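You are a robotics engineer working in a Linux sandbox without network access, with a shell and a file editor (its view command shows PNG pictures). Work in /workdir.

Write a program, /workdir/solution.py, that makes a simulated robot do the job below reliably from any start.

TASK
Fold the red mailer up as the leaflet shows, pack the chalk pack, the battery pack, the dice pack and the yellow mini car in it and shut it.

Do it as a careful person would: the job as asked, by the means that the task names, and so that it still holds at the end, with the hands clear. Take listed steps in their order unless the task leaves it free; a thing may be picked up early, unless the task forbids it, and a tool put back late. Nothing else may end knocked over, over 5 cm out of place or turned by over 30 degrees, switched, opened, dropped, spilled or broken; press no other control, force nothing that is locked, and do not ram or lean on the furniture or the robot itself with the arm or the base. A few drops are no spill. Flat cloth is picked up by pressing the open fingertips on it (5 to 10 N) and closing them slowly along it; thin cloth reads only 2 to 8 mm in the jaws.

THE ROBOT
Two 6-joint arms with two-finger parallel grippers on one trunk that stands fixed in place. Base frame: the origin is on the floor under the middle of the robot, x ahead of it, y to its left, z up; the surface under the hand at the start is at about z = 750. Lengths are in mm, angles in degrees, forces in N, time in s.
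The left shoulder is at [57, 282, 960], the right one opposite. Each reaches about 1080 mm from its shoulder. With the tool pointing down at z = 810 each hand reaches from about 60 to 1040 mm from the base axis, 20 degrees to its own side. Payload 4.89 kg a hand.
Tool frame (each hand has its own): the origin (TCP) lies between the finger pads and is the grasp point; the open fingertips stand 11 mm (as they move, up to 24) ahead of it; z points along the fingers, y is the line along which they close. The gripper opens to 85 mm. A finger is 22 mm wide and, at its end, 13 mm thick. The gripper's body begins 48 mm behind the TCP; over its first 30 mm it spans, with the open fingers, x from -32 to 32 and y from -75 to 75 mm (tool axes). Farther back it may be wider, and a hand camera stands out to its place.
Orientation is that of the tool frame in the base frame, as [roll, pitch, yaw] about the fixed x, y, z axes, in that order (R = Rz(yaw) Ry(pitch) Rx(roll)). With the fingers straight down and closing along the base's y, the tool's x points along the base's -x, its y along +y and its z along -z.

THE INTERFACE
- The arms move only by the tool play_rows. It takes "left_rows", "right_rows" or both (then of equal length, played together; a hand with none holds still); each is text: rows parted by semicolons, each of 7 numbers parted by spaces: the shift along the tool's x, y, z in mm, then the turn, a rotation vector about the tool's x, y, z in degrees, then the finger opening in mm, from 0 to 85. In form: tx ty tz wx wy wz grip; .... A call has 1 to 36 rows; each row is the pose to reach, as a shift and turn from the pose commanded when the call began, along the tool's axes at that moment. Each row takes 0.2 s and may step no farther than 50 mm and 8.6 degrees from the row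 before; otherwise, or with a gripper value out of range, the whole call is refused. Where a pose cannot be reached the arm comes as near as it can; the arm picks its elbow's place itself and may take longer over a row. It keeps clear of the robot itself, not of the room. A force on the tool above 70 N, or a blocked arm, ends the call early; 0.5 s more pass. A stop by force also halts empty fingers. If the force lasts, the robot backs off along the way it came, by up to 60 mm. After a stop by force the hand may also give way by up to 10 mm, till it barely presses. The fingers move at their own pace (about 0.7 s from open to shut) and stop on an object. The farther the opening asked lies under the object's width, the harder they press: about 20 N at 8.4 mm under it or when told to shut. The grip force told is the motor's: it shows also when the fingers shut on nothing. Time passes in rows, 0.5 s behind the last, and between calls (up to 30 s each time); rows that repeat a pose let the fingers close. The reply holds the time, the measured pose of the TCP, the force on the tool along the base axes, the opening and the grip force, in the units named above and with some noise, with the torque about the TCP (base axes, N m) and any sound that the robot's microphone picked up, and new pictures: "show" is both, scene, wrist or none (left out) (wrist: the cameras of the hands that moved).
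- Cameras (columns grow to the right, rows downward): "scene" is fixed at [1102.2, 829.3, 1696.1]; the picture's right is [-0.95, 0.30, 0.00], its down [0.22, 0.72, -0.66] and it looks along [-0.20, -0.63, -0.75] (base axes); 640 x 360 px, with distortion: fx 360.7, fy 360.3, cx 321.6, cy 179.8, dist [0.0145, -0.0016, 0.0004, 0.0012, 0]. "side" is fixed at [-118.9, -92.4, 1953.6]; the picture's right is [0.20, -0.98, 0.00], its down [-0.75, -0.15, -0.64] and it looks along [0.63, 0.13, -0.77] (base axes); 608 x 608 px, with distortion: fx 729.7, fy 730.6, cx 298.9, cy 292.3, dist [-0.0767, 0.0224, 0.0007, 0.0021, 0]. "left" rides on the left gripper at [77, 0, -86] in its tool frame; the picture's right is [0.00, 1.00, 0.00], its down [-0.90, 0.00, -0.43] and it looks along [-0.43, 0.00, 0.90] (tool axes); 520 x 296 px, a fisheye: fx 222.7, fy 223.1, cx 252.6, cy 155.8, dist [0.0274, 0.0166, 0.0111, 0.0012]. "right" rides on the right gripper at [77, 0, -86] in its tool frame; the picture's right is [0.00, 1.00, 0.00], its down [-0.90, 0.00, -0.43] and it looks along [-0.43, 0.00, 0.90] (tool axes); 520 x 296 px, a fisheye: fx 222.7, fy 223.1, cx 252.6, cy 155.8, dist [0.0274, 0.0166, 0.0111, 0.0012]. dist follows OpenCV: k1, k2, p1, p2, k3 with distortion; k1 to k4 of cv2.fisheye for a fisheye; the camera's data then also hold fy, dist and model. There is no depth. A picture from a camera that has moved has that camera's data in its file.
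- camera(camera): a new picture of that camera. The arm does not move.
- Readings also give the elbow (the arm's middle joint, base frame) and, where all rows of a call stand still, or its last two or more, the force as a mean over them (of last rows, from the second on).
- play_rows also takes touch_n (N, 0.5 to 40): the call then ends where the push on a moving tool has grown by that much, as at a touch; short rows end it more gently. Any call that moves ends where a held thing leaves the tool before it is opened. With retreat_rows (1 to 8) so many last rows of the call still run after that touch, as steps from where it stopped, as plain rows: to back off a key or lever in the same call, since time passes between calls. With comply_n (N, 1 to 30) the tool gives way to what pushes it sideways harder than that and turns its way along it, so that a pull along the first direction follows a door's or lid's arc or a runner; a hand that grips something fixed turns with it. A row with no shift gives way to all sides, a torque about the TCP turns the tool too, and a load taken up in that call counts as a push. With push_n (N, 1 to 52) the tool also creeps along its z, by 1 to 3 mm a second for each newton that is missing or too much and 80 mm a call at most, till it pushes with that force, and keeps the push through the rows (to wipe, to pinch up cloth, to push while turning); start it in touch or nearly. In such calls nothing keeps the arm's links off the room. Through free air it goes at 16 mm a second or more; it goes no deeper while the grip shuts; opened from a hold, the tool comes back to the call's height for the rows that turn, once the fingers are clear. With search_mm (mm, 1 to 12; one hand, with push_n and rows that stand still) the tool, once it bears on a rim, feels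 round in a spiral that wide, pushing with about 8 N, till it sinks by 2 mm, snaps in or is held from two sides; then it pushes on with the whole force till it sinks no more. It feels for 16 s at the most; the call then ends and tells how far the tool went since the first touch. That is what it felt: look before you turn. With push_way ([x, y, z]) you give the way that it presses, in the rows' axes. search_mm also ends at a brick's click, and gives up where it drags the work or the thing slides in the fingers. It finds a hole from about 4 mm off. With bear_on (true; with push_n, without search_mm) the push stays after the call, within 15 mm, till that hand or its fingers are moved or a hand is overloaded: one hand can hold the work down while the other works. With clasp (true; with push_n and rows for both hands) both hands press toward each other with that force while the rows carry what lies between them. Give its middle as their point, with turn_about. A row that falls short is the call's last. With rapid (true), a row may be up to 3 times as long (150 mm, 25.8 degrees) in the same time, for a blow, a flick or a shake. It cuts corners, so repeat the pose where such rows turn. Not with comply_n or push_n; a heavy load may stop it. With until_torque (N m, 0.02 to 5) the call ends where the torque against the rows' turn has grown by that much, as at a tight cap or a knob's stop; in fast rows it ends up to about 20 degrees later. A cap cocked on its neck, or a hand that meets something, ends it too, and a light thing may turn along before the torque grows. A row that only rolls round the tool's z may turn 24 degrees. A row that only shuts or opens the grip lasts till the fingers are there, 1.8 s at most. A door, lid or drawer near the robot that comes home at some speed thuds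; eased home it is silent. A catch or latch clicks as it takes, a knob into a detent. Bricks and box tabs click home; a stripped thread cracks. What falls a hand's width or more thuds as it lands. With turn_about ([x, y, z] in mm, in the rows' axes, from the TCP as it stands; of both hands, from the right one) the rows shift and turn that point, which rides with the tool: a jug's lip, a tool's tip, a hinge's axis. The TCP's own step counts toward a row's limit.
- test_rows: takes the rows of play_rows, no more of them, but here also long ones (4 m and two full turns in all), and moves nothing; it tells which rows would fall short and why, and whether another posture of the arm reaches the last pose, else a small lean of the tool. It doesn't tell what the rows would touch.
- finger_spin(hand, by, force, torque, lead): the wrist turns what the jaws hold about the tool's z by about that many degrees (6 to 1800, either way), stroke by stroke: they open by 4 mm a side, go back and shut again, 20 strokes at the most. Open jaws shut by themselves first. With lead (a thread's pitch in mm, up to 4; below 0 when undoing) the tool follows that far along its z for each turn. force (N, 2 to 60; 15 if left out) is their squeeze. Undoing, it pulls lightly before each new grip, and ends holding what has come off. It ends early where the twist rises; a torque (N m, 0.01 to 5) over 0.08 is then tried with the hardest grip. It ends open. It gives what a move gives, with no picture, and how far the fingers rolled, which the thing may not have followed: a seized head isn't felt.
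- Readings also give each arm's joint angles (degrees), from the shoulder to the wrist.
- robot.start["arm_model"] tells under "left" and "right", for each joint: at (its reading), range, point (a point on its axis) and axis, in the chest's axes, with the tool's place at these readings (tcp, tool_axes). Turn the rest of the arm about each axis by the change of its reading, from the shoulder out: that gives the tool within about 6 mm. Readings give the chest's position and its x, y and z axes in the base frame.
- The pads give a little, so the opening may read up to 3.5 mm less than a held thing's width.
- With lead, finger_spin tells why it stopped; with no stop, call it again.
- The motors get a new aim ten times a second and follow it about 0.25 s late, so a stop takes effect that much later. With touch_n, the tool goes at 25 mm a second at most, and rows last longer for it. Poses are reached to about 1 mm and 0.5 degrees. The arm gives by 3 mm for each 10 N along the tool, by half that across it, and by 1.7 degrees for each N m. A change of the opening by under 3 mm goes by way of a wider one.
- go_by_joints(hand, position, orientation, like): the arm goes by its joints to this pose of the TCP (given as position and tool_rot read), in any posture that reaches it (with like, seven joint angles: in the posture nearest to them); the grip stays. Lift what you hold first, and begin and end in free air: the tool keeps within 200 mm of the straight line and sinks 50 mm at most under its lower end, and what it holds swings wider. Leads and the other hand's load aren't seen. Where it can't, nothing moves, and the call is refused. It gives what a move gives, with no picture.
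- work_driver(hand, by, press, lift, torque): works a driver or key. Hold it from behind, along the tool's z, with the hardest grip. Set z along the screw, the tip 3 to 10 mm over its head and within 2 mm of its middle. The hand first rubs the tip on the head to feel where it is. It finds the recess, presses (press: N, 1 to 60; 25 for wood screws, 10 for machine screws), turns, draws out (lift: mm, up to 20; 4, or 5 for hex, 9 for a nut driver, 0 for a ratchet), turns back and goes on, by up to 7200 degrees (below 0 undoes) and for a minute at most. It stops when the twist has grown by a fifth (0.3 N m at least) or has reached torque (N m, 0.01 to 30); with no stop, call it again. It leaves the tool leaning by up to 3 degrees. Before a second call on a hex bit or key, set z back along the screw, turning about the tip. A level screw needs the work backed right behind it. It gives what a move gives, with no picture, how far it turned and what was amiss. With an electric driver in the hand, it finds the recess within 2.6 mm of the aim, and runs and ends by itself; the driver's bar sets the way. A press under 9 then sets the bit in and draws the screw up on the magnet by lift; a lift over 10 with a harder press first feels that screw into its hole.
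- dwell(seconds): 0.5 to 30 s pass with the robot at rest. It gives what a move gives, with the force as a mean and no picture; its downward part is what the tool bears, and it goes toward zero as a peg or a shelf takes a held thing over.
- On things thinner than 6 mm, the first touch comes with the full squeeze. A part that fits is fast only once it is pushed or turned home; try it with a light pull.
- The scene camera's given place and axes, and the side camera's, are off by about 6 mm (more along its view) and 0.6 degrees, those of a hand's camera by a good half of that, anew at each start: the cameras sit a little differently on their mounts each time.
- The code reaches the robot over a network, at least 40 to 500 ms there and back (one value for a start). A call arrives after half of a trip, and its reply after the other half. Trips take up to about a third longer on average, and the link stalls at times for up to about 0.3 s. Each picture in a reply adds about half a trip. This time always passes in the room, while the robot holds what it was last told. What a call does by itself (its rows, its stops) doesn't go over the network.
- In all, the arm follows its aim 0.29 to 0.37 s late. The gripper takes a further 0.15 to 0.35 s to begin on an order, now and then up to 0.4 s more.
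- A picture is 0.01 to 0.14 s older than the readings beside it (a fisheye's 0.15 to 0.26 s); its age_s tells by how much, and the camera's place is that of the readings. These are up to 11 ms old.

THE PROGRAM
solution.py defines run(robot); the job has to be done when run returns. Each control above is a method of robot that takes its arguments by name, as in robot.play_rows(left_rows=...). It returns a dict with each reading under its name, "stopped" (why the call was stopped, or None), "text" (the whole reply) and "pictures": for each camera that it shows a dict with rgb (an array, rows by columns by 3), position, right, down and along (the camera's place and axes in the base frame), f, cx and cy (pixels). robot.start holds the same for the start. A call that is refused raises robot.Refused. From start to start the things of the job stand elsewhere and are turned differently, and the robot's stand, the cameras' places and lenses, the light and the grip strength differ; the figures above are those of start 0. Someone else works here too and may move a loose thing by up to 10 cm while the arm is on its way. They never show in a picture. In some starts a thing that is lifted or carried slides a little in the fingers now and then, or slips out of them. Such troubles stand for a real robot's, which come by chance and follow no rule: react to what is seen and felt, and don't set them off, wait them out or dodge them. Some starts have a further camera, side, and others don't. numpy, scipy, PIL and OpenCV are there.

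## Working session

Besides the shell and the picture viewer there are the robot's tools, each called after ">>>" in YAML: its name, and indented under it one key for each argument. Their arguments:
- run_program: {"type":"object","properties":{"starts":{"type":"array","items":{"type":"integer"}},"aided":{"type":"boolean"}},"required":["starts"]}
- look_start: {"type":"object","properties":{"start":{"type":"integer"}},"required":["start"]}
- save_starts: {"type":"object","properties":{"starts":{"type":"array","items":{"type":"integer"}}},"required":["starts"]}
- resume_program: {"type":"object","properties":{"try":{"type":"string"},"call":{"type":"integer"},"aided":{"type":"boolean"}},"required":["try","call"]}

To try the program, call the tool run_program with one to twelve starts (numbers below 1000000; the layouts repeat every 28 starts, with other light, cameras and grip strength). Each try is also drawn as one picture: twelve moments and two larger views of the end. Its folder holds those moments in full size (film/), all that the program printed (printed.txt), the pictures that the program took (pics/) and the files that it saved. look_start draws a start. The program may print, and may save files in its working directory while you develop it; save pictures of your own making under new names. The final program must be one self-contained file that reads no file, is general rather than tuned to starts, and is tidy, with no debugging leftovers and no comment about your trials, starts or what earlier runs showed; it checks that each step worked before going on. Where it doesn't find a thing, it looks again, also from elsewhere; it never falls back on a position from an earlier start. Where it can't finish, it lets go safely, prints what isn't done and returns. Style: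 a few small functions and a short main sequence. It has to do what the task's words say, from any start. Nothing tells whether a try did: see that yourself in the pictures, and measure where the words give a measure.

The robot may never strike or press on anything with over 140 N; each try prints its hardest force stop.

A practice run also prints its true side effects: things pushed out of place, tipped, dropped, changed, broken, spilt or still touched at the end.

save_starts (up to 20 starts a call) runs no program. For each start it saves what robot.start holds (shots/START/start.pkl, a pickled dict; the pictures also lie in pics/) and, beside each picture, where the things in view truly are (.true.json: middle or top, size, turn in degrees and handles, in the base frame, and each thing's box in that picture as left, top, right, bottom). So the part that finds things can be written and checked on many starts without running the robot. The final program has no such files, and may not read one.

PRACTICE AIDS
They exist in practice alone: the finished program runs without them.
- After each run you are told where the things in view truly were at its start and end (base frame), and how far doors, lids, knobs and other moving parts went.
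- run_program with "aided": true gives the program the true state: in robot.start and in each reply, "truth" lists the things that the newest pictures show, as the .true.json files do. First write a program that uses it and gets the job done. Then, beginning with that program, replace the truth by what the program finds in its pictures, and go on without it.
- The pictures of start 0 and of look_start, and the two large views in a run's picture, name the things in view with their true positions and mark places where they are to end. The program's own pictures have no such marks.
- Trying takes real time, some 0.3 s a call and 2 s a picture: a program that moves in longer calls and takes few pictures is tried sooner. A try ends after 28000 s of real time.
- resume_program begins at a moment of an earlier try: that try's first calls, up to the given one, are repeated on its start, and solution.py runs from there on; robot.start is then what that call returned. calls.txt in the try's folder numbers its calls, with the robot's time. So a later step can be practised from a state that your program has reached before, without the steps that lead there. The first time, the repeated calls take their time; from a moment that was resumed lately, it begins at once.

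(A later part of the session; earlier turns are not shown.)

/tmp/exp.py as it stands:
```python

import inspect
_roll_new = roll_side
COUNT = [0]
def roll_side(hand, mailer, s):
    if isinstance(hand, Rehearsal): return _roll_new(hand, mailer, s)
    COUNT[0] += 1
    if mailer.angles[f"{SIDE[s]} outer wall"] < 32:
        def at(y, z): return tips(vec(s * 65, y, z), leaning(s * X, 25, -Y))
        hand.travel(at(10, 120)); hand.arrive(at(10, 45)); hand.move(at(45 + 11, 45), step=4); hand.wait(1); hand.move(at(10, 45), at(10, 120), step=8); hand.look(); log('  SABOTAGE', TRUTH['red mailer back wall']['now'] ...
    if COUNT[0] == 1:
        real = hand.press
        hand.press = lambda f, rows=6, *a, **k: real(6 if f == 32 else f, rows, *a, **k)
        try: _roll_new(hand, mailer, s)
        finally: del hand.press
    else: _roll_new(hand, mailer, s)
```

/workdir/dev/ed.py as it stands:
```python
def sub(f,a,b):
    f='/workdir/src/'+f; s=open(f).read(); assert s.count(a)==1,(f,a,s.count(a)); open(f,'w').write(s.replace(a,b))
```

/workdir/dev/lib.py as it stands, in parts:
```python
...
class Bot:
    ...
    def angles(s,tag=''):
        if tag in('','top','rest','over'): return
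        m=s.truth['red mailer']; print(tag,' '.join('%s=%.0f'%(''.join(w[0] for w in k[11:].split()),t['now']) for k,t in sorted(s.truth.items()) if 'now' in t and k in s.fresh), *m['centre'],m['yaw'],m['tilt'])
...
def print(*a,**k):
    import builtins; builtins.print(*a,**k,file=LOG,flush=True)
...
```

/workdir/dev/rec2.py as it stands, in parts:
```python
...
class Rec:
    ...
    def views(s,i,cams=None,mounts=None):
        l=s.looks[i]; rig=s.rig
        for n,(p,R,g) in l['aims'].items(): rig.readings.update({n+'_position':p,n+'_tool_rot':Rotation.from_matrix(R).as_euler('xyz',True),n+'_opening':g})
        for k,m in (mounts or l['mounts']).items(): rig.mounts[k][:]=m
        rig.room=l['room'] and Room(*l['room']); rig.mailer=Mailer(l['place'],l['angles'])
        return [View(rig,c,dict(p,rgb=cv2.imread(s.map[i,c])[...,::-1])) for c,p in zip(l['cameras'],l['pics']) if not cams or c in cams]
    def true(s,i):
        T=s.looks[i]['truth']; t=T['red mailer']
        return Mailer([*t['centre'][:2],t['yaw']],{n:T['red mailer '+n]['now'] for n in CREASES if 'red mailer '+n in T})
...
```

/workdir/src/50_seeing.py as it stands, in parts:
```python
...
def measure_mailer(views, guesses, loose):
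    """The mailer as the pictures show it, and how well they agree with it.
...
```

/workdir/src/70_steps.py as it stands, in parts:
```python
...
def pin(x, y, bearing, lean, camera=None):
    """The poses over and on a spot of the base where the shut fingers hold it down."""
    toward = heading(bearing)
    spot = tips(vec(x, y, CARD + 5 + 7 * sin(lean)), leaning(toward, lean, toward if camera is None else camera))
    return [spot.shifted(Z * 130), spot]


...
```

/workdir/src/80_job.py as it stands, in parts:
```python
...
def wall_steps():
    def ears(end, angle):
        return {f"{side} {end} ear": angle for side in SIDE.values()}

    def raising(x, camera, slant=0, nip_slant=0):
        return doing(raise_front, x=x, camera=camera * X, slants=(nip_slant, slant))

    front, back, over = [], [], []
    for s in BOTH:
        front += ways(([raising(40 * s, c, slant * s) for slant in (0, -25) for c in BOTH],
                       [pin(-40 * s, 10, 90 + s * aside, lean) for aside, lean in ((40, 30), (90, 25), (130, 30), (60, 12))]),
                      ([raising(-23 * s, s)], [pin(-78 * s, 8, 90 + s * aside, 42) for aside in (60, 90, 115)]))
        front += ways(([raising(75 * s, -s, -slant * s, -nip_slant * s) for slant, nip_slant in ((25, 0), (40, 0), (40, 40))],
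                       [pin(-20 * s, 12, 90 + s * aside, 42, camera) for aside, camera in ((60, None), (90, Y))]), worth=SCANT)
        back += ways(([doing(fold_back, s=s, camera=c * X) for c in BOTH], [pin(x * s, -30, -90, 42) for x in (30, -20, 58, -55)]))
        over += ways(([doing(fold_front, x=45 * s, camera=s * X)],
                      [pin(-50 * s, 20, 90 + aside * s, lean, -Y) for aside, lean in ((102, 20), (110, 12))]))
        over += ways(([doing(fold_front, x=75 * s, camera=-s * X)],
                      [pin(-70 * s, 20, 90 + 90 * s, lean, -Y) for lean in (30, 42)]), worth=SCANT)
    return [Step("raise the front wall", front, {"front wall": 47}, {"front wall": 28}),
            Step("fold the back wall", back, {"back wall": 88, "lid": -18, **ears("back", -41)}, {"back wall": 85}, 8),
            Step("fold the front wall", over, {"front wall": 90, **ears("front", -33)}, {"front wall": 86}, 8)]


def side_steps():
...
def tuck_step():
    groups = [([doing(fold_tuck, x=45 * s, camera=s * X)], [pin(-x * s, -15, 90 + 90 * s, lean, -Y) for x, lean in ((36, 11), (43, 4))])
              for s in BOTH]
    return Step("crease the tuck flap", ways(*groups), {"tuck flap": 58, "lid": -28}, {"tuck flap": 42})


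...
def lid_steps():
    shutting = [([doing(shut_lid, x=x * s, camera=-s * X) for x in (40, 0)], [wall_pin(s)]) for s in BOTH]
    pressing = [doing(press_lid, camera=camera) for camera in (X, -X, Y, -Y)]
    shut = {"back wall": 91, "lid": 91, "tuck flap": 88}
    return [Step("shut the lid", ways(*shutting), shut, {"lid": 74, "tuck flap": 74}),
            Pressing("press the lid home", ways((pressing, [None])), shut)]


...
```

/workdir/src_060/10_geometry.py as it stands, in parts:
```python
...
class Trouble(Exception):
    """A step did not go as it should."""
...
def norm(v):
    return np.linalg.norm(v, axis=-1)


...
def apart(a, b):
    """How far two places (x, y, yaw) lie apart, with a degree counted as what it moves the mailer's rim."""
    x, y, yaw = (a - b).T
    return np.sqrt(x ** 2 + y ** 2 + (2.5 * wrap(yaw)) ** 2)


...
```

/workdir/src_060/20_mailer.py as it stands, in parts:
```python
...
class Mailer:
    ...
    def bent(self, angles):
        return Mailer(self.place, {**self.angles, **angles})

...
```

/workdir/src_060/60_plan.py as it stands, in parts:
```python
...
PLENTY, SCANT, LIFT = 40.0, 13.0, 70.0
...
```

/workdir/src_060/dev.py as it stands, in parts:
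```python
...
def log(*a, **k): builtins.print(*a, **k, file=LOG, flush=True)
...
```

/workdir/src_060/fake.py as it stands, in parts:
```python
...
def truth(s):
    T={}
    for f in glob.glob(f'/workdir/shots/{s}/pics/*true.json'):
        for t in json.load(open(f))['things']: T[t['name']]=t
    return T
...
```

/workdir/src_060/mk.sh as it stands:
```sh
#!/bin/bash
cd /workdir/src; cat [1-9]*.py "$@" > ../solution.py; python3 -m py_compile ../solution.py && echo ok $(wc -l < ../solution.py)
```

```bash
cd /workdir/dev; cat > /tmp/e.py <<'E'
from ed import sub
sub('80_job.py','''[pin(-70 * s, 20, 90 + 90 * s, lean, -Y) for lean in (30, 42)]), worth=SCANT)''','''[pin(-70 * s, 18, 90 + aside * s, lean, -Y) for aside, lean in ((102, 30), (98, 42))]), worth=SCANT)''')
E
PYTHONPATH=.:$PYTHONPATH python /tmp/e.py; cat > t_sv.py <<'E'
from rec2 import *
steps={s.title.upper():s for s in [*wall_steps(),*side_steps(),tuck_step(),*lid_steps()]}
for run in sys.argv[1:]:
    r=Rec(run); exp={}
    for line in open(r.dir+'/log.txt'):
        if ' way ' in line and not line.startswith(' '): exp=steps[line.split(' way')[0]].result if line.split(' way')[0] in steps else {}
        g=re.match(r' survey #(\d+) c\d+ \[[^]]*\] \S+ \S+ (.*?) ?ERR',line)
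        if g and g.group(2):
            i=int(g.group(1)); V=r.views(i); T=r.true(i); k=r.rig.mailer
            if apart(T.place,k.place)<5: continue
            m,q=measure_mailer(V,[k.bent(exp),k],list(exp))
            print(run,i,'moved %.0f'%apart(T.place,k.place),'was',g.group(2),'| now',' '.join('%.0f(%.0f)'%(m.angles[n],T.angles[n]) for n in exp),'%.2f'%q,flush=True)
E
(OMP_NUM_THREADS=1 python t_sv.py 061_start93 061_start67 061_start88 061_start26 061_start90 061_start85 > /tmp/a1 2>&1 &  OMP_NUM_THREADS=1 python t_sv.py 061_start68 059_start68 059_start67 058_start58 058_start39 061_start97 > /tmp/a2 2>&1; wait); cat /tmp/a1 /tmp/a2 | cut -c1-170
```

```text
061_start93 18 moved 14 was fw=45 | now 45(46) 1(0) 0(-0) 0.93
061_start93 25 moved 39 was rfe=88 rbe=88 fw=86 bw=92 | now 88(90) -5(-8) 86(87) 91(93) 0.86
061_start67 10 moved 8 was fw=7 | now 7(7) 0.98
061_start88 17 moved 27 was fw=47 | now 47(47) 0(0) -0(-0) 0.94
058_start58 20 moved 5 was bw=95 l=-18 rbe=-45 lbe=-44 | now 95(94) -18(-17) -45(-41) -44(-41) 0.93
058_start58 29 moved 14 was rfe=93 rbe=88 fw=88 bw=91 | now 93(90) 88(95) 88(88) 91(92) 0.91
058_start39 33 moved 6 was rfe=91 rbe=88 fw=85 bw=93 | now 91(92) 88(92) 85(85) 93(92) 0.87
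058_start39 74 moved 31 was llw=57 l=-18 | now 50(50) -19(-18) 0.91
058_start39 77 moved 25 was llw=77 l=-19 | now 75(77) -20(-19) 0.92
058_start39 79 moved 5 was llw=78 l=-17 | now 78(76) -17(-18) 0.84
058_start39 82 moved 25 was llw=79 l=-20 | now 63(77) -20(-19) 0.84
058_start39 85 moved 25 was llw=81 l=-20 | now 81(82) -20(-19) 0.91
058_start39 88 moved 28 was llw=82 l=-20 | now 82(82) -20(-19) 0.93
```

```bash
cd /workdir; python - <<'E'
import sys; sys.path.insert(0,'src')
from fake import truth
print([(s,truth(s)['red mailer']['centre'][:2]) for s in (3,7)])
c=[truth(s)['red mailer']['centre'][:2] for s in (3,7)]
open('/tmp/exp.py','w').write('''
_ears = fold_ears
FORCED = []
def fold_ears(hand, mailer, s):
    _ears(hand, mailer, s)
    if not isinstance(hand, Rehearsal) and s not in FORCED:
        c = [t for t in hand.rig.robot.start['truth'] if t['name'] == 'red mailer'][0]['centre'][:2]
        if min(norm(np.array(c) - k) for k in %r) < 3:
            FORCED.append(s); raise Trouble('forced retry')
''' % c)
E
cd src; ./mk.sh dev.py /tmp/exp.py; cp -r /workdir/src /workdir/src_062
```

```text
[(3, [756.0, 66.0]), (7, [758.0, 291.0])]
ok 2106
```

>>> run_program:
  starts: [93,86,95,96,98,114,126,87,91,92,102,109]
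  aided: true

```text
start 93: the program ran to its end; ended at 1402 s after 885 calls; force stops 0; side effects: none; picture: runs/062_start93/film.png
truly, at the start (base frame, mm): red mailer middle [736.0, 168.0, 751.0], turned -152.0 degrees; chalk pack middle [512.0, -197.0, 767.0], turned 113.0 degrees; red mailer inside top [738.0, 165.0, 753.0], turned -152.0 degrees; battery pack middle [449.0, -228.0, 767.0], turned 119.0 degrees; dice pack middle [386.0, -258.0, 768.0], turned 126.0 degrees; yellow mini car middle [575.0, -166.0, 769.0], turned 110.0 degrees; red mailer right front ear middle [586.0, 183.0, 751.0], turned to -0.0 degrees (shut 90.0, open 0.0); red mailer right wall top middle [590.0, 89.0, 751.0], turned to 0.0 degrees (shut 90.0, open 0.0); red mailer right inner wall middle [562.0, 74.0, 751.0], turned to 0.0 degrees (shut 90.0, open 0.0); red mailer right outer wall middle [619.0, 105.0, 751.0], turned to -0.0 degrees (shut 90.0, open 0.0); red mailer right back ear middle [666.0, 34.0, 751.0], turned to 0.0 degrees (shut 90.0, open 0.0); red mailer front wall middle [695.0, 243.0, 751.0], turned to 0.0 degrees (shut 90.0, open 0.0); red mailer back wall middle [777.0, 92.0, 751.0], turned to -0.0 degrees (shut 90.0, open 0.0); goods board middle [481.0, -212.0, 754.0], turned 116.0 degrees; red mailer right lid wing middle [717.0, -37.0, 751.0], turned to 0.0 degrees (shut 90.0, open 0.0); red mailer left front ear middle [805.0, 302.0, 751.0], turned to -0.0 degrees (shut 90.0, open 0.0)
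truly, at the end (base frame, mm): red mailer middle [650.0, 98.0, 751.0], turned -76.0 degrees; chalk pack middle [636.0, 156.0, 761.0], turned -167.0 degrees; red mailer inside top [653.0, 99.0, 753.0], turned -76.0 degrees; battery pack middle [647.0, 125.0, 761.0], turned -167.0 degrees; dice pack middle [652.0, 100.0, 762.0], turned -167.0 degrees; yellow mini car middle [668.0, 61.0, 763.0], turned 14.0 degrees; red mailer left wall top middle [626.0, 195.0, 811.0], turned to 88.6 degrees (shut 90.0, open 0.0); red mailer right wall top middle [673.0, 0.0, 810.0], turned to 93.8 degrees (shut 90.0, open 0.0); red mailer left front ear middle [595.0, 188.0, 780.0], turned to 89.5 degrees (shut 90.0, open 0.0); red mailer left lid wing middle [629.0, 185.0, 787.0], turned to 95.7 degrees (shut 90.0, open 0.0); red mailer right front ear middle [642.0, -7.0, 780.0], turned to 89.5 degrees (shut 90.0, open 0.0); red mailer left outer wall middle [625.0, 198.0, 781.0], turned to 89.5 degrees (shut 90.0, open 0.0); red mailer left inner wall middle [627.0, 191.0, 782.0], turned to 90.7 degrees (shut 90.0, open 0.0); red mailer lid middle [650.0, 98.0, 808.0], turned to 91.1 degrees (shut 90.0, open 0.0); red mailer right lid wing middle [671.0, 12.0, 787.0], turned to 100.0 degrees (shut 90.0, open 0.0); red mailer right outer wall middle [674.0, -3.0, 781.0], turned to 89.6 degrees (shut 90.0, open 0.0)
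truly, parts that move: red mailer right front ear turns from 90 (shut) to 0 (open) degrees: -0 at the start, -68.7 to 156.8 on the way, 89.5 at the end; red mailer right wall top turns from 90 (shut) to 0 (open) degrees: 0 at the start, 0 to 98.3 on the way, 93.8 at the end; red mailer right inner wall turns from 90 (shut) to 0 (open) degrees: 0 at the start, 0 to 109.2 on the way, 85.5 at the end; red mailer right outer wall turns from 90 (shut) to 0 (open) degrees: -0 at the start, -0.1 to 90.5 on the way, 89.6 at the end; red mailer right back ear turns from 90 (shut) to 0 (open) degrees: 0 at the start, -66.9 to 145.5 on the way, 89.5 at the end; red mailer front wall turns from 90 (shut) to 0 (open) degrees: 0 at the start, 0 to 157.9 on the way, 89 at the end; red mailer back wall turns from 90 (shut) to 0 (open) degrees: -0 at the start, -0 to 157.4 on the way, 91.3 at the end; red mailer right lid wing turns from 90 (shut) to 0 (open) degrees: 0 at the start, -0.1 to 166.9 on the way, 100 at the end
pack the yellow mini car: no clear way for the left hand
The mailer is folded, packed and shut.

start 86: the program ran to its end; ended at 2237 s after 1148 calls; force stops 0; side effects: none; picture: runs/062_start86/film.png
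truly, at the start (base frame, mm): red mailer middle [325.0, 569.0, 751.0], turned -87.0 degrees; chalk pack middle [409.0, 147.0, 767.0], turned -56.0 degrees; red mailer inside top [329.0, 569.0, 753.0], turned -87.0 degrees; battery pack middle [465.0, 189.0, 767.0], turned -50.0 degrees; dice pack middle [521.0, 232.0, 768.0], turned -43.0 degrees; yellow mini car middle [354.0, 104.0, 769.0], turned -59.0 degrees; goods board middle [437.0, 168.0, 754.0], turned -53.0 degrees; red mailer back wall middle [411.0, 574.0, 751.0], turned to -0.0 degrees (shut 90.0, open 0.0); red mailer left back ear middle [402.0, 698.0, 751.0], turned to 0.0 degrees (shut 90.0, open 0.0); red mailer left lid wing middle [489.0, 692.0, 751.0], turned to 0.0 degrees (shut 90.0, open 0.0); red mailer lid middle [495.0, 579.0, 751.0], turned to -0.0 degrees (shut 90.0, open 0.0); red mailer left outer wall middle [317.0, 702.0, 751.0], turned to -0.0 degrees (shut 90.0, open 0.0); red mailer tuck flap middle [576.0, 584.0, 751.0], turned to -0.0 degrees (shut 90.0, open 0.0); red mailer left wall top middle [315.0, 734.0, 751.0], turned to 0.0 degrees (shut 90.0, open 0.0); red mailer left inner wall middle [313.0, 767.0, 751.0], turned to 0.0 degrees (shut 90.0, open 0.0); red mailer right lid wing middle [503.0, 465.0, 751.0], turned to 0.0 degrees (shut 90.0, open 0.0)
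truly, at the end (base frame, mm): red mailer middle [550.0, 577.0, 751.0], turned -84.0 degrees; chalk pack middle [546.0, 639.0, 761.0], turned 5.0 degrees; red mailer inside top [554.0, 577.0, 753.0], turned -84.0 degrees; battery pack middle [551.0, 607.0, 761.0], turned 5.0 degrees; dice pack middle [553.0, 582.0, 762.0], turned 5.0 degrees; red mailer right wall top middle [560.0, 477.0, 810.0], turned to 94.0 degrees (shut 90.0, open 0.0); red mailer right lid wing middle [559.0, 488.0, 787.0], turned to 96.4 degrees (shut 90.0, open 0.0); red mailer right front ear middle [528.0, 474.0, 780.0], turned to 89.5 degrees (shut 90.0, open 0.0); red mailer right outer wall middle [560.0, 474.0, 781.0], turned to 89.6 degrees (shut 90.0, open 0.0); red mailer right inner wall middle [559.0, 481.0, 781.0], turned to 85.3 degrees (shut 90.0, open 0.0); red mailer lid middle [550.0, 577.0, 808.0], turned to 91.2 degrees (shut 90.0, open 0.0); red mailer front wall middle [493.0, 571.0, 781.0], turned to 89.1 degrees (shut 90.0, open 0.0); red mailer tuck flap middle [496.0, 572.0, 780.0], turned to 88.4 degrees (shut 90.0, open 0.0); red mailer right back ear middle [590.0, 480.0, 779.0], turned to 89.5 degrees (shut 90.0, open 0.0); red mailer left wall top middle [540.0, 677.0, 810.0], turned to 91.1 degrees (shut 90.0, open 0.0); red mailer left front ear middle [508.0, 673.0, 780.0], turned to 89.5 degrees (shut 90.0, open 0.0)
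truly, parts that move: red mailer back wall turns from 90 (shut) to 0 (open) degrees: -0 at the start, -0 to 160 on the way, 91.2 at the end; red mailer left back ear turns from 90 (shut) to 0 (open) degrees: 0 at the start, -75.2 to 149.2 on the way, 89.4 at the end; red mailer left lid wing turns from 90 (shut) to 0 (open) degrees: 0 at the start, -0.1 to 161.4 on the way, 96.5 at the end; red mailer lid turns from 90 (shut) to 0 (open) degrees: -0 at the start, -37 to 91.2 on the way, 91.2 at the end; red mailer left outer wall turns from 90 (shut) to 0 (open) degrees: -0 at the start, -0 to 90.4 on the way, 89.5 at the end; red mailer tuck flap turns from 90 (shut) to 0 (open) degrees: -0 at the start, -1.1 to 117.8 on the way, 88.4 at the end; red mailer left wall top turns from 90 (shut) to 0 (open) degrees: 0 at the start, -0.1 to 98.8 on the way, 91.1 at the end; red mailer left inner wall turns from 90 (shut) to 0 (open) degrees: 0 at the start, 0 to 109.2 on the way, 88.2 at the end
fold the front wall: the left hand fell short
fold the front wall: the left hand fell short
fold the front wall: the left hand fell short
fold the left lid wing: the right hand fell short
pack the chalk pack: the mailer has moved
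pack the chalk pack: the mailer has moved
pack the chalk pack: the mailer has moved
The mailer is folded, packed and shut.

start 95: the program ran to its end; ended at 1995 s after 925 calls; force stops 0; side effects: none; picture: runs/062_start95/film.png
truly, at the start (base frame, mm): red mailer middle [354.0, 506.0, 751.0], turned -97.0 degrees; chalk pack middle [452.0, 175.0, 767.0], turned 82.0 degrees; red mailer inside top [358.0, 506.0, 753.0], turned -97.0 degrees; battery pack middle [382.0, 181.0, 767.0], turned 89.0 degrees; dice pack middle [312.0, 186.0, 768.0], turned 95.0 degrees; yellow mini car middle [522.0, 170.0, 769.0], turned 80.0 degrees; red mailer back wall middle [439.0, 496.0, 751.0], turned to -0.0 degrees (shut 90.0, open 0.0); red mailer right back ear middle [422.0, 372.0, 751.0], turned to 0.0 degrees (shut 90.0, open 0.0); red mailer right outer wall middle [337.0, 374.0, 751.0], turned to -0.0 degrees (shut 90.0, open 0.0); red mailer lid middle [523.0, 485.0, 751.0], turned to -0.0 degrees (shut 90.0, open 0.0); red mailer right lid wing middle [510.0, 372.0, 751.0], turned to 0.0 degrees (shut 90.0, open 0.0); red mailer right wall top middle [333.0, 342.0, 751.0], turned to 0.0 degrees (shut 90.0, open 0.0); red mailer right inner wall middle [329.0, 310.0, 751.0], turned to 0.0 degrees (shut 90.0, open 0.0); red mailer front wall middle [268.0, 517.0, 751.0], turned to 0.0 degrees (shut 90.0, open 0.0); red mailer right front ear middle [254.0, 393.0, 751.0], turned to -0.0 degrees (shut 90.0, open 0.0); red mailer left back ear middle [453.0, 620.0, 751.0], turned to 0.0 degrees (shut 90.0, open 0.0)
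truly, at the end (base frame, mm): red mailer middle [386.0, 376.0, 751.0], turned -31.0 degrees; chalk pack middle [336.0, 407.0, 761.0], turned 59.0 degrees; red mailer inside top [388.0, 380.0, 753.0], turned -31.0 degrees; battery pack middle [364.0, 391.0, 761.0], turned 59.0 degrees; dice pack middle [387.0, 378.0, 762.0], turned 59.0 degrees; yellow mini car middle [424.0, 360.0, 763.0], turned 59.0 degrees; red mailer right wall top middle [472.0, 325.0, 810.0], turned to 93.1 degrees (shut 90.0, open 0.0); red mailer lid middle [386.0, 376.0, 808.0], turned to 91.2 degrees (shut 90.0, open 0.0); red mailer left wall top middle [300.0, 427.0, 810.0], turned to 91.7 degrees (shut 90.0, open 0.0); red mailer front wall middle [357.0, 327.0, 781.0], turned to 89.0 degrees (shut 90.0, open 0.0); red mailer tuck flap middle [359.0, 330.0, 780.0], turned to 88.4 degrees (shut 90.0, open 0.0); red mailer right front ear middle [456.0, 298.0, 780.0], turned to 89.5 degrees (shut 90.0, open 0.0); red mailer right lid wing middle [463.0, 331.0, 787.0], turned to 96.8 degrees (shut 90.0, open 0.0); goods board middle [417.0, 178.0, 754.0], turned 86.0 degrees; red mailer right inner wall middle [469.0, 327.0, 781.0], turned to 86.2 degrees (shut 90.0, open 0.0); red mailer right outer wall middle [475.0, 323.0, 781.0], turned to 89.5 degrees (shut 90.0, open 0.0)
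truly, parts that move: red mailer back wall turns from 90 (shut) to 0 (open) degrees: -0 at the start, -0 to 160.2 on the way, 91.2 at the end; red mailer right back ear turns from 90 (shut) to 0 (open) degrees: 0 at the start, -43.4 to 145.7 on the way, 89.5 at the end; red mailer right outer wall turns from 90 (shut) to 0 (open) degrees: -0 at the start, -0 to 90.4 on the way, 89.5 at the end; red mailer lid turns from 90 (shut) to 0 (open) degrees: -0 at the start, -37.2 to 91.2 on the way, 91.2 at the end; red mailer right lid wing turns from 90 (shut) to 0 (open) degrees: 0 at the start, 0 to 161.8 on the way, 96.8 at the end; red mailer right wall top turns from 90 (shut) to 0 (open) degrees: 0 at the start, -0.1 to 98.7 on the way, 93.1 at the end; red mailer right inner wall turns from 90 (shut) to 0 (open) degrees: 0 at the start, -0.1 to 108.5 on the way, 86.2 at the end; red mailer front wall turns from 90 (shut) to 0 (open) degrees: 0 at the start, 0 to 156.9 on the way, 89 at the end
fold the left lid wing: the right hand fell short
The mailer is folded, packed and shut.

start 96: the program ran to its end; ended at 1646 s after 829 calls; force stops 0; side effects: none; picture: runs/062_start96/film.png
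truly, at the start (base frame, mm): red mailer middle [431.0, 515.0, 751.0], turned 48.0 degrees; chalk pack middle [564.0, 241.0, 767.0], turned -167.0 degrees; red mailer inside top [428.0, 518.0, 753.0], turned 48.0 degrees; battery pack middle [584.0, 174.0, 767.0], turned -160.0 degrees; dice pack middle [604.0, 107.0, 768.0], turned -154.0 degrees; yellow mini car middle [544.0, 308.0, 769.0], turned -170.0 degrees; red mailer right outer wall middle [519.0, 614.0, 751.0], turned to -0.0 degrees (shut 90.0, open 0.0); red mailer front wall middle [494.0, 458.0, 751.0], turned to 0.0 degrees (shut 90.0, open 0.0); red mailer right front ear middle [577.0, 551.0, 751.0], turned to -0.0 degrees (shut 90.0, open 0.0); red mailer right wall top middle [541.0, 638.0, 751.0], turned to 0.0 degrees (shut 90.0, open 0.0); red mailer back wall middle [366.0, 572.0, 751.0], turned to -0.0 degrees (shut 90.0, open 0.0); red mailer right back ear middle [451.0, 664.0, 751.0], turned to 0.0 degrees (shut 90.0, open 0.0); red mailer right inner wall middle [563.0, 662.0, 751.0], turned to 0.0 degrees (shut 90.0, open 0.0); red mailer left outer wall middle [342.0, 416.0, 751.0], turned to -0.0 degrees (shut 90.0, open 0.0); red mailer left front ear middle [410.0, 365.0, 751.0], turned to -0.0 degrees (shut 90.0, open 0.0); red mailer lid middle [304.0, 629.0, 751.0], turned to -0.0 degrees (shut 90.0, open 0.0)
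truly, at the end (base frame, mm): red mailer middle [414.0, 279.0, 751.0], turned 108.0 degrees; chalk pack middle [430.0, 220.0, 761.0], turned 18.0 degrees; red mailer inside top [410.0, 278.0, 753.0], turned 108.0 degrees; battery pack middle [422.0, 252.0, 761.0], turned 18.0 degrees; dice pack middle [412.0, 276.0, 762.0], turned 18.0 degrees; yellow mini car middle [396.0, 315.0, 763.0], turned 18.0 degrees; red mailer left wall top middle [446.0, 184.0, 811.0], turned to 85.8 degrees (shut 90.0, open 0.0); red mailer right wall top middle [382.0, 375.0, 811.0], turned to 88.2 degrees (shut 90.0, open 0.0); red mailer left back ear middle [416.0, 175.0, 779.0], turned to 89.5 degrees (shut 90.0, open 0.0); red mailer left lid wing middle [442.0, 195.0, 787.0], turned to 97.9 degrees (shut 90.0, open 0.0); red mailer left outer wall middle [447.0, 181.0, 781.0], turned to 89.5 degrees (shut 90.0, open 0.0); red mailer left inner wall middle [444.0, 188.0, 782.0], turned to 93.5 degrees (shut 90.0, open 0.0); red mailer lid middle [414.0, 279.0, 808.0], turned to 91.1 degrees (shut 90.0, open 0.0); red mailer right lid wing middle [385.0, 364.0, 787.0], turned to 97.1 degrees (shut 90.0, open 0.0); red mailer right back ear middle [353.0, 365.0, 779.0], turned to 89.5 degrees (shut 90.0, open 0.0); red mailer right inner wall middle [383.0, 371.0, 782.0], turned to 91.1 degrees (shut 90.0, open 0.0)
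truly, parts that move: red mailer right outer wall turns from 90 (shut) to 0 (open) degrees: -0 at the start, -0.1 to 90.5 on the way, 89.5 at the end; red mailer front wall turns from 90 (shut) to 0 (open) degrees: 0 at the start, 0 to 159.4 on the way, 89 at the end; red mailer right front ear turns from 90 (shut) to 0 (open) degrees: -0 at the start, -73.5 to 155.6 on the way, 89.5 at the end; red mailer right wall top turns from 90 (shut) to 0 (open) degrees: 0 at the start, 0 to 90.5 on the way, 88.2 at the end; red mailer back wall turns from 90 (shut) to 0 (open) degrees: -0 at the start, -0 to 159.9 on the way, 91.3 at the end; red mailer right back ear turns from 90 (shut) to 0 (open) degrees: 0 at the start, -42.9 to 150.5 on the way, 89.5 at the end; red mailer right inner wall turns from 90 (shut) to 0 (open) degrees: 0 at the start, 0 to 109 on the way, 91.1 at the end; red mailer left outer wall turns from 90 (shut) to 0 (open) degrees: -0 at the start, -0.1 to 90.4 on the way, 89.5 at the end
The mailer is folded, packed and shut.

start 98: the program ran to its end; ended at 2352 s after 1346 calls; force stops 1, the hardest at 70 N; side effects: goods board was pushed out of place; picture: runs/062_start98/film.png
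truly, at the start (base frame, mm): red mailer middle [340.0, 437.0, 751.0], turned -83.0 degrees; chalk pack middle [597.0, 168.0, 767.0], turned 71.0 degrees; red mailer inside top [344.0, 437.0, 753.0], turned -83.0 degrees; battery pack middle [530.0, 187.0, 767.0], turned 78.0 degrees; dice pack middle [462.0, 206.0, 768.0], turned 84.0 degrees; yellow mini car middle [665.0, 150.0, 769.0], turned 69.0 degrees; red mailer back wall middle [425.0, 448.0, 751.0], turned to -0.0 degrees (shut 90.0, open 0.0); red mailer lid middle [509.0, 458.0, 751.0], turned to -0.0 degrees (shut 90.0, open 0.0); red mailer left lid wing middle [495.0, 571.0, 751.0], turned to 0.0 degrees (shut 90.0, open 0.0); red mailer left back ear middle [408.0, 571.0, 751.0], turned to 0.0 degrees (shut 90.0, open 0.0); red mailer tuck flap middle [589.0, 468.0, 751.0], turned to -0.0 degrees (shut 90.0, open 0.0); red mailer left outer wall middle [323.0, 569.0, 751.0], turned to -0.0 degrees (shut 90.0, open 0.0); red mailer right lid wing middle [524.0, 346.0, 751.0], turned to 0.0 degrees (shut 90.0, open 0.0); red mailer right back ear middle [439.0, 324.0, 751.0], turned to 0.0 degrees (shut 90.0, open 0.0); red mailer left wall top middle [319.0, 602.0, 751.0], turned to 0.0 degrees (shut 90.0, open 0.0); red mailer left inner wall middle [315.0, 634.0, 751.0], turned to 0.0 degrees (shut 90.0, open 0.0)
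truly, at the end (base frame, mm): red mailer middle [521.0, 447.0, 751.0], turned -112.0 degrees; chalk pack middle [547.0, 500.0, 761.0], turned -22.0 degrees; red mailer inside top [525.0, 446.0, 753.0], turned -112.0 degrees; battery pack middle [536.0, 469.0, 761.0], turned -22.0 degrees; dice pack middle [524.0, 447.0, 762.0], turned 158.0 degrees; yellow mini car middle [513.0, 407.0, 763.0], turned -22.0 degrees; red mailer right wall top middle [483.0, 354.0, 811.0], turned to 88.0 degrees (shut 90.0, open 0.0); red mailer right lid wing middle [488.0, 365.0, 787.0], turned to 98.5 degrees (shut 90.0, open 0.0); red mailer right outer wall middle [482.0, 351.0, 781.0], turned to 89.5 degrees (shut 90.0, open 0.0); red mailer right back ear middle [512.0, 343.0, 779.0], turned to 89.5 degrees (shut 90.0, open 0.0); red mailer right inner wall middle [485.0, 358.0, 782.0], turned to 91.3 degrees (shut 90.0, open 0.0); red mailer lid middle [521.0, 447.0, 808.0], turned to 91.1 degrees (shut 90.0, open 0.0); red mailer right front ear middle [454.0, 366.0, 780.0], turned to 89.5 degrees (shut 90.0, open 0.0); red mailer front wall middle [468.0, 469.0, 781.0], turned to 89.0 degrees (shut 90.0, open 0.0); red mailer tuck flap middle [471.0, 468.0, 780.0], turned to 88.4 degrees (shut 90.0, open 0.0); red mailer left wall top middle [558.0, 540.0, 810.0], turned to 90.5 degrees (shut 90.0, open 0.0)
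truly, parts that move: red mailer back wall turns from 90 (shut) to 0 (open) degrees: -0 at the start, -0 to 159.4 on the way, 91.3 at the end; red mailer lid turns from 90 (shut) to 0 (open) degrees: -0 at the start, -36.6 to 91.2 on the way, 91.1 at the end; red mailer left lid wing turns from 90 (shut) to 0 (open) degrees: 0 at the start, 0 to 161.3 on the way, 96.6 at the end; red mailer left back ear turns from 90 (shut) to 0 (open) degrees: 0 at the start, -73.4 to 150.1 on the way, 89.4 at the end; red mailer tuck flap turns from 90 (shut) to 0 (open) degrees: -0 at the start, -1.7 to 112.6 on the way, 88.4 at the end; red mailer left outer wall turns from 90 (shut) to 0 (open) degrees: -0 at the start, -0 to 90.4 on the way, 89.5 at the end; red mailer right lid wing turns from 90 (shut) to 0 (open) degrees: 0 at the start, -1.5 to 164.4 on the way, 98.5 at the end; red mailer right back ear turns from 90 (shut) to 0 (open) degrees: 0 at the start, -73.4 to 146.2 on the way, 89.5 at the end
raise the front wall: the mailer has moved
raise the front wall: the mailer has moved
raise the front wall: no clear way for the right hand
raise the front wall: no clear way for the right hand
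raise the front wall: no clear way for the right hand
raise the front wall: the left arm was stopped: stopped in row 2 (right hand): the force on the tool passed its limit at 70 N (the readings are from after the stop); the commanded pose is now the measured one
raise the front wall: the left hand fell short
fold the back wall: the left arm was stopped: stopped in row 4 (left hand): the arm was blocked (hand on something outside); the commanded pose is now the measured one
pack the chalk pack: the chalk pack has slipped out
pack the yellow mini car: the yellow mini car has slipped out
The mailer is folded, packed and shut.

start 114: the program ran to its end; ended at 2070 s after 1011 calls; force stops 0; side effects: none; picture: runs/062_start114/film.png
truly, at the start (base frame, mm): red mailer middle [325.0, 569.0, 751.0], turned -87.0 degrees; chalk pack middle [409.0, 147.0, 767.0], turned -56.0 degrees; red mailer inside top [329.0, 569.0, 753.0], turned -87.0 degrees; battery pack middle [465.0, 189.0, 767.0], turned -50.0 degrees; dice pack middle [521.0, 232.0, 768.0], turned -43.0 degrees; yellow mini car middle [354.0, 104.0, 769.0], turned -59.0 degrees; red mailer left back ear middle [402.0, 698.0, 751.0], turned to 0.0 degrees (shut 90.0, open 0.0); red mailer left lid wing middle [489.0, 692.0, 751.0], turned to 0.0 degrees (shut 90.0, open 0.0); red mailer back wall middle [411.0, 574.0, 751.0], turned to -0.0 degrees (shut 90.0, open 0.0); red mailer lid middle [495.0, 579.0, 751.0], turned to -0.0 degrees (shut 90.0, open 0.0); red mailer left outer wall middle [317.0, 702.0, 751.0], turned to -0.0 degrees (shut 90.0, open 0.0); goods board middle [437.0, 168.0, 754.0], turned -53.0 degrees; red mailer left wall top middle [315.0, 734.0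, 751.0], turned to 0.0 degrees (shut 90.0, open 0.0); red mailer left inner wall middle [313.0, 767.0, 751.0], turned to 0.0 degrees (shut 90.0, open 0.0); red mailer tuck flap middle [576.0, 584.0, 751.0], turned to -0.0 degrees (shut 90.0, open 0.0); red mailer left front ear middle [233.0, 688.0, 751.0], turned to -0.0 degrees (shut 90.0, open 0.0)
truly, at the end (base frame, mm): red mailer middle [452.0, 422.0, 751.0], turned -45.0 degrees; chalk pack middle [409.0, 465.0, 761.0], turned 45.0 degrees; red mailer inside top [455.0, 425.0, 753.0], turned -45.0 degrees; battery pack middle [434.0, 445.0, 761.0], turned 45.0 degrees; yellow mini car middle [482.0, 400.0, 763.0], turned 45.0 degrees; red mailer right wall top middle [523.0, 352.0, 810.0], turned to 94.8 degrees (shut 90.0, open 0.0); red mailer left wall top middle [381.0, 493.0, 811.0], turned to 89.1 degrees (shut 90.0, open 0.0); red mailer lid middle [452.0, 423.0, 808.0], turned to 91.1 degrees (shut 90.0, open 0.0); red mailer right front ear middle [501.0, 329.0, 780.0], turned to 89.5 degrees (shut 90.0, open 0.0); red mailer front wall middle [412.0, 382.0, 781.0], turned to 89.0 degrees (shut 90.0, open 0.0); red mailer right lid wing middle [517.0, 359.0, 787.0], turned to 93.6 degrees (shut 90.0, open 0.0); red mailer tuck flap middle [414.0, 384.0, 780.0], turned to 88.4 degrees (shut 90.0, open 0.0); red mailer right inner wall middle [521.0, 354.0, 781.0], turned to 85.3 degrees (shut 90.0, open 0.0); red mailer right outer wall middle [526.0, 349.0, 781.0], turned to 89.6 degrees (shut 90.0, open 0.0); red mailer left lid wing middle [389.0, 486.0, 787.0], turned to 94.8 degrees (shut 90.0, open 0.0); red mailer left front ear middle [359.0, 470.0, 780.0], turned to 89.5 degrees (shut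 90.0, open 0.0)
truly, parts that move: red mailer left back ear turns from 90 (shut) to 0 (open) degrees: 0 at the start, -75 to 149.3 on the way, 89.5 at the end; red mailer left lid wing turns from 90 (shut) to 0 (open) degrees: 0 at the start, -0.1 to 158.4 on the way, 94.8 at the end; red mailer back wall turns from 90 (shut) to 0 (open) degrees: -0 at the start, -0 to 159.9 on the way, 91.3 at the end; red mailer lid turns from 90 (shut) to 0 (open) degrees: -0 at the start, -36.9 to 91.2 on the way, 91.1 at the end; red mailer left outer wall turns from 90 (shut) to 0 (open) degrees: -0 at the start, -0.1 to 90.4 on the way, 89.5 at the end; red mailer left wall top turns from 90 (shut) to 0 (open) degrees: 0 at the start, 0 to 98.3 on the way, 89.1 at the end; red mailer left inner wall turns from 90 (shut) to 0 (open) degrees: 0 at the start, 0 to 108.3 on the way, 90.2 at the end; red mailer tuck flap turns from 90 (shut) to 0 (open) degrees: -0 at the start, -0.8 to 111.7 on the way, 88.4 at the end
fold the front wall: the left hand fell short
fold the front wall: the left hand fell short
fold the front wall: the left hand fell short
fold the left lid wing: the right hand fell short
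The mailer is folded, packed and shut.

start 126: the program ran to its end; ended at 2573 s after 1429 calls; force stops 0; side effects: none; picture: runs/062_start126/film.png
truly, at the start (base frame, mm): red mailer middle [340.0, 437.0, 751.0], turned -83.0 degrees; chalk pack middle [597.0, 168.0, 767.0], turned 71.0 degrees; red mailer inside top [344.0, 437.0, 753.0], turned -83.0 degrees; battery pack middle [530.0, 187.0, 767.0], turned 78.0 degrees; dice pack middle [463.0, 205.0, 768.0], turned 84.0 degrees; yellow mini car middle [665.0, 149.0, 769.0], turned 69.0 degrees; red mailer left back ear middle [408.0, 571.0, 751.0], turned to 0.0 degrees (shut 90.0, open 0.0); red mailer left lid wing middle [496.0, 571.0, 751.0], turned to 0.0 degrees (shut 90.0, open 0.0); red mailer left inner wall middle [315.0, 633.0, 751.0], turned to 0.0 degrees (shut 90.0, open 0.0); red mailer left wall top middle [319.0, 601.0, 751.0], turned to 0.0 degrees (shut 90.0, open 0.0); red mailer left outer wall middle [323.0, 569.0, 751.0], turned to -0.0 degrees (shut 90.0, open 0.0); goods board middle [564.0, 177.0, 754.0], turned 75.0 degrees; red mailer back wall middle [425.0, 448.0, 751.0], turned to -0.0 degrees (shut 90.0, open 0.0); red mailer right inner wall middle [364.0, 240.0, 751.0], turned to 0.0 degrees (shut 90.0, open 0.0); red mailer lid middle [509.0, 458.0, 751.0], turned to -0.0 degrees (shut 90.0, open 0.0); red mailer left front ear middle [240.0, 550.0, 751.0], turned to -0.0 degrees (shut 90.0, open 0.0)
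truly, at the end (base frame, mm): red mailer middle [372.0, 335.0, 751.0], turned -115.0 degrees; chalk pack middle [597.0, 168.0, 767.0], turned 71.0 degrees; red mailer inside top [376.0, 334.0, 753.0], turned -115.0 degrees; battery pack middle [530.0, 187.0, 767.0], turned 78.0 degrees; dice pack middle [463.0, 205.0, 768.0], turned 84.0 degrees; yellow mini car middle [665.0, 149.0, 769.0], turned 69.0 degrees; red mailer right lid wing middle [401.0, 196.0, 861.0], turned to 0.1 degrees (shut 90.0, open 0.0); red mailer tuck flap middle [479.0, 285.0, 934.0], turned to -0.1 degrees (shut 90.0, open 0.0); red mailer lid middle [449.0, 299.0, 860.0], turned to -19.0 degrees (shut 90.0, open 0.0); red mailer left lid wing middle [497.0, 402.0, 861.0], turned to 0.5 degrees (shut 90.0, open 0.0); red mailer right back ear middle [359.0, 222.0, 782.0], turned to 70.2 degrees (shut 90.0, open 0.0); red mailer right inner wall middle [290.0, 160.0, 776.0], turned to 8.9 degrees (shut 90.0, open 0.0); red mailer left wall top middle [415.0, 426.0, 810.0], turned to 92.8 degrees (shut 90.0, open 0.0); red mailer right front ear middle [302.0, 258.0, 779.0], turned to 89.6 degrees (shut 90.0, open 0.0); red mailer right wall top middle [302.0, 186.0, 761.0], turned to 12.7 degrees (shut 90.0, open 0.0); red mailer right outer wall middle [316.0, 215.0, 755.0], turned to 7.7 degrees (shut 90.0, open 0.0)
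truly, parts that move: red mailer left back ear turns from 90 (shut) to 0 (open) degrees: 0 at the start, -77 to 148 on the way, 89.5 at the end; red mailer left lid wing turns from 90 (shut) to 0 (open) degrees: 0 at the start, -0.2 to 5.7 on the way, 0.5 at the end; red mailer left inner wall turns from 90 (shut) to 0 (open) degrees: 0 at the start, 0 to 107.6 on the way, 86.5 at the end; red mailer left wall top turns from 90 (shut) to 0 (open) degrees: 0 at the start, 0 to 98.9 on the way, 92.8 at the end; red mailer left outer wall turns from 90 (shut) to 0 (open) degrees: -0 at the start, -0 to 90.4 on the way, 89.5 at the end; red mailer back wall turns from 90 (shut) to 0 (open) degrees: -0 at the start, -0 to 160.5 on the way, 84.8 at the end; red mailer right inner wall turns from 90 (shut) to 0 (open) degrees: 0 at the start, 0 to 24.7 on the way, 8.9 at the end; red mailer lid turns from 90 (shut) to 0 (open) degrees: -0 at the start, -38.9 to 25.2 on the way, -19 at the end
raise the front wall: the mailer has moved
raise the front wall: the mailer has moved
fold the back wall: the left hand fell short
fold the front wall: the right arm was stopped: stopped in row 1 (left hand): the arm was blocked (hand on something outside); the commanded pose is now the measured one
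fold the front wall: the right arm was stopped: stopped in row 1 (left hand): the arm was blocked (hand on something outside); the commanded pose is now the measured one
fold the front wall: the left hand fell short
roll the right side wall: the side strip is still flat
roll the right side wall: the side strip is still flat
roll the right side wall: the side strip is still flat
roll the right side wall: the side strip is still flat
roll the right side wall: the side strip is still flat
roll the right side wall: the side strip is still flat
roll the right side wall: the side strip is still flat
roll the right side wall: the side strip is still flat
roll the right side wall: the side strip is still flat
roll the right side wall: the edge slips off the finger
roll the right side wall: the edge slips off the finger
Giving up, as it has failed too often.  Not done: roll the right side wall; fold the right lid wing; fold the left lid wing; crease the tuck flap; pack the chalk pack; pack the battery pack; pack the dice pack; pack the yellow mini car; shut the lid; press the lid home.

start 87: the program ran to its end; ended at 1596 s after 894 calls; force stops 0; side effects: none; picture: runs/062_start87/film.png
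truly, at the start (base frame, mm): red mailer middle [755.0, 66.0, 751.0], turned -38.0 degrees; chalk pack middle [625.0, -232.0, 767.0], turned 17.0 degrees; red mailer inside top [758.0, 69.0, 753.0], turned -38.0 degrees; battery pack middle [602.0, -166.0, 767.0], turned 23.0 degrees; dice pack middle [578.0, -100.0, 768.0], turned 29.0 degrees; yellow mini car middle [649.0, -298.0, 769.0], turned 14.0 degrees; red mailer left back ear middle [710.0, 210.0, 751.0], turned to 0.0 degrees (shut 90.0, open 0.0); red mailer left lid wing middle [773.0, 271.0, 751.0], turned to 0.0 degrees (shut 90.0, open 0.0); red mailer left outer wall middle [651.0, 148.0, 751.0], turned to -0.0 degrees (shut 90.0, open 0.0); red mailer left wall top middle [625.0, 169.0, 751.0], turned to 0.0 degrees (shut 90.0, open 0.0); red mailer left inner wall middle [600.0, 189.0, 751.0], turned to 0.0 degrees (shut 90.0, open 0.0); red mailer back wall middle [809.0, 134.0, 751.0], turned to -0.0 degrees (shut 90.0, open 0.0); red mailer lid middle [861.0, 200.0, 751.0], turned to -0.0 degrees (shut 90.0, open 0.0); red mailer left front ear middle [605.0, 77.0, 751.0], turned to -0.0 degrees (shut 90.0, open 0.0); red mailer tuck flap middle [911.0, 263.0, 751.0], turned to -0.0 degrees (shut 90.0, open 0.0); red mailer front wall middle [702.0, -1.0, 751.0], turned to 0.0 degrees (shut 90.0, open 0.0)
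truly, at the end (base frame, mm): red mailer middle [645.0, 126.0, 751.0], turned 34.0 degrees; chalk pack middle [594.0, 97.0, 761.0], turned 123.0 degrees; red mailer inside top [643.0, 130.0, 753.0], turned 34.0 degrees; battery pack middle [621.0, 115.0, 761.0], turned 124.0 degrees; dice pack middle [644.0, 127.0, 762.0], turned 124.0 degrees; yellow mini car middle [677.0, 156.0, 767.0], turned 123.0 degrees; red mailer left wall top middle [561.0, 71.0, 810.0], turned to 91.4 degrees (shut 90.0, open 0.0); red mailer left lid wing middle [570.0, 77.0, 787.0], turned to 96.9 degrees (shut 90.0, open 0.0); red mailer left front ear middle [579.0, 45.0, 780.0], turned to 89.5 degrees (shut 90.0, open 0.0); red mailer left outer wall middle [559.0, 69.0, 781.0], turned to 89.5 degrees (shut 90.0, open 0.0); red mailer left inner wall middle [565.0, 73.0, 781.0], turned to 88.0 degrees (shut 90.0, open 0.0); red mailer left back ear middle [544.0, 97.0, 779.0], turned to 89.5 degrees (shut 90.0, open 0.0); red mailer lid middle [645.0, 127.0, 808.0], turned to 91.1 degrees (shut 90.0, open 0.0); red mailer back wall middle [614.0, 173.0, 781.0], turned to 91.3 degrees (shut 90.0, open 0.0); red mailer front wall middle [676.0, 79.0, 781.0], turned to 89.0 degrees (shut 90.0, open 0.0); red mailer tuck flap middle [675.0, 81.0, 780.0], turned to 88.5 degrees (shut 90.0, open 0.0)
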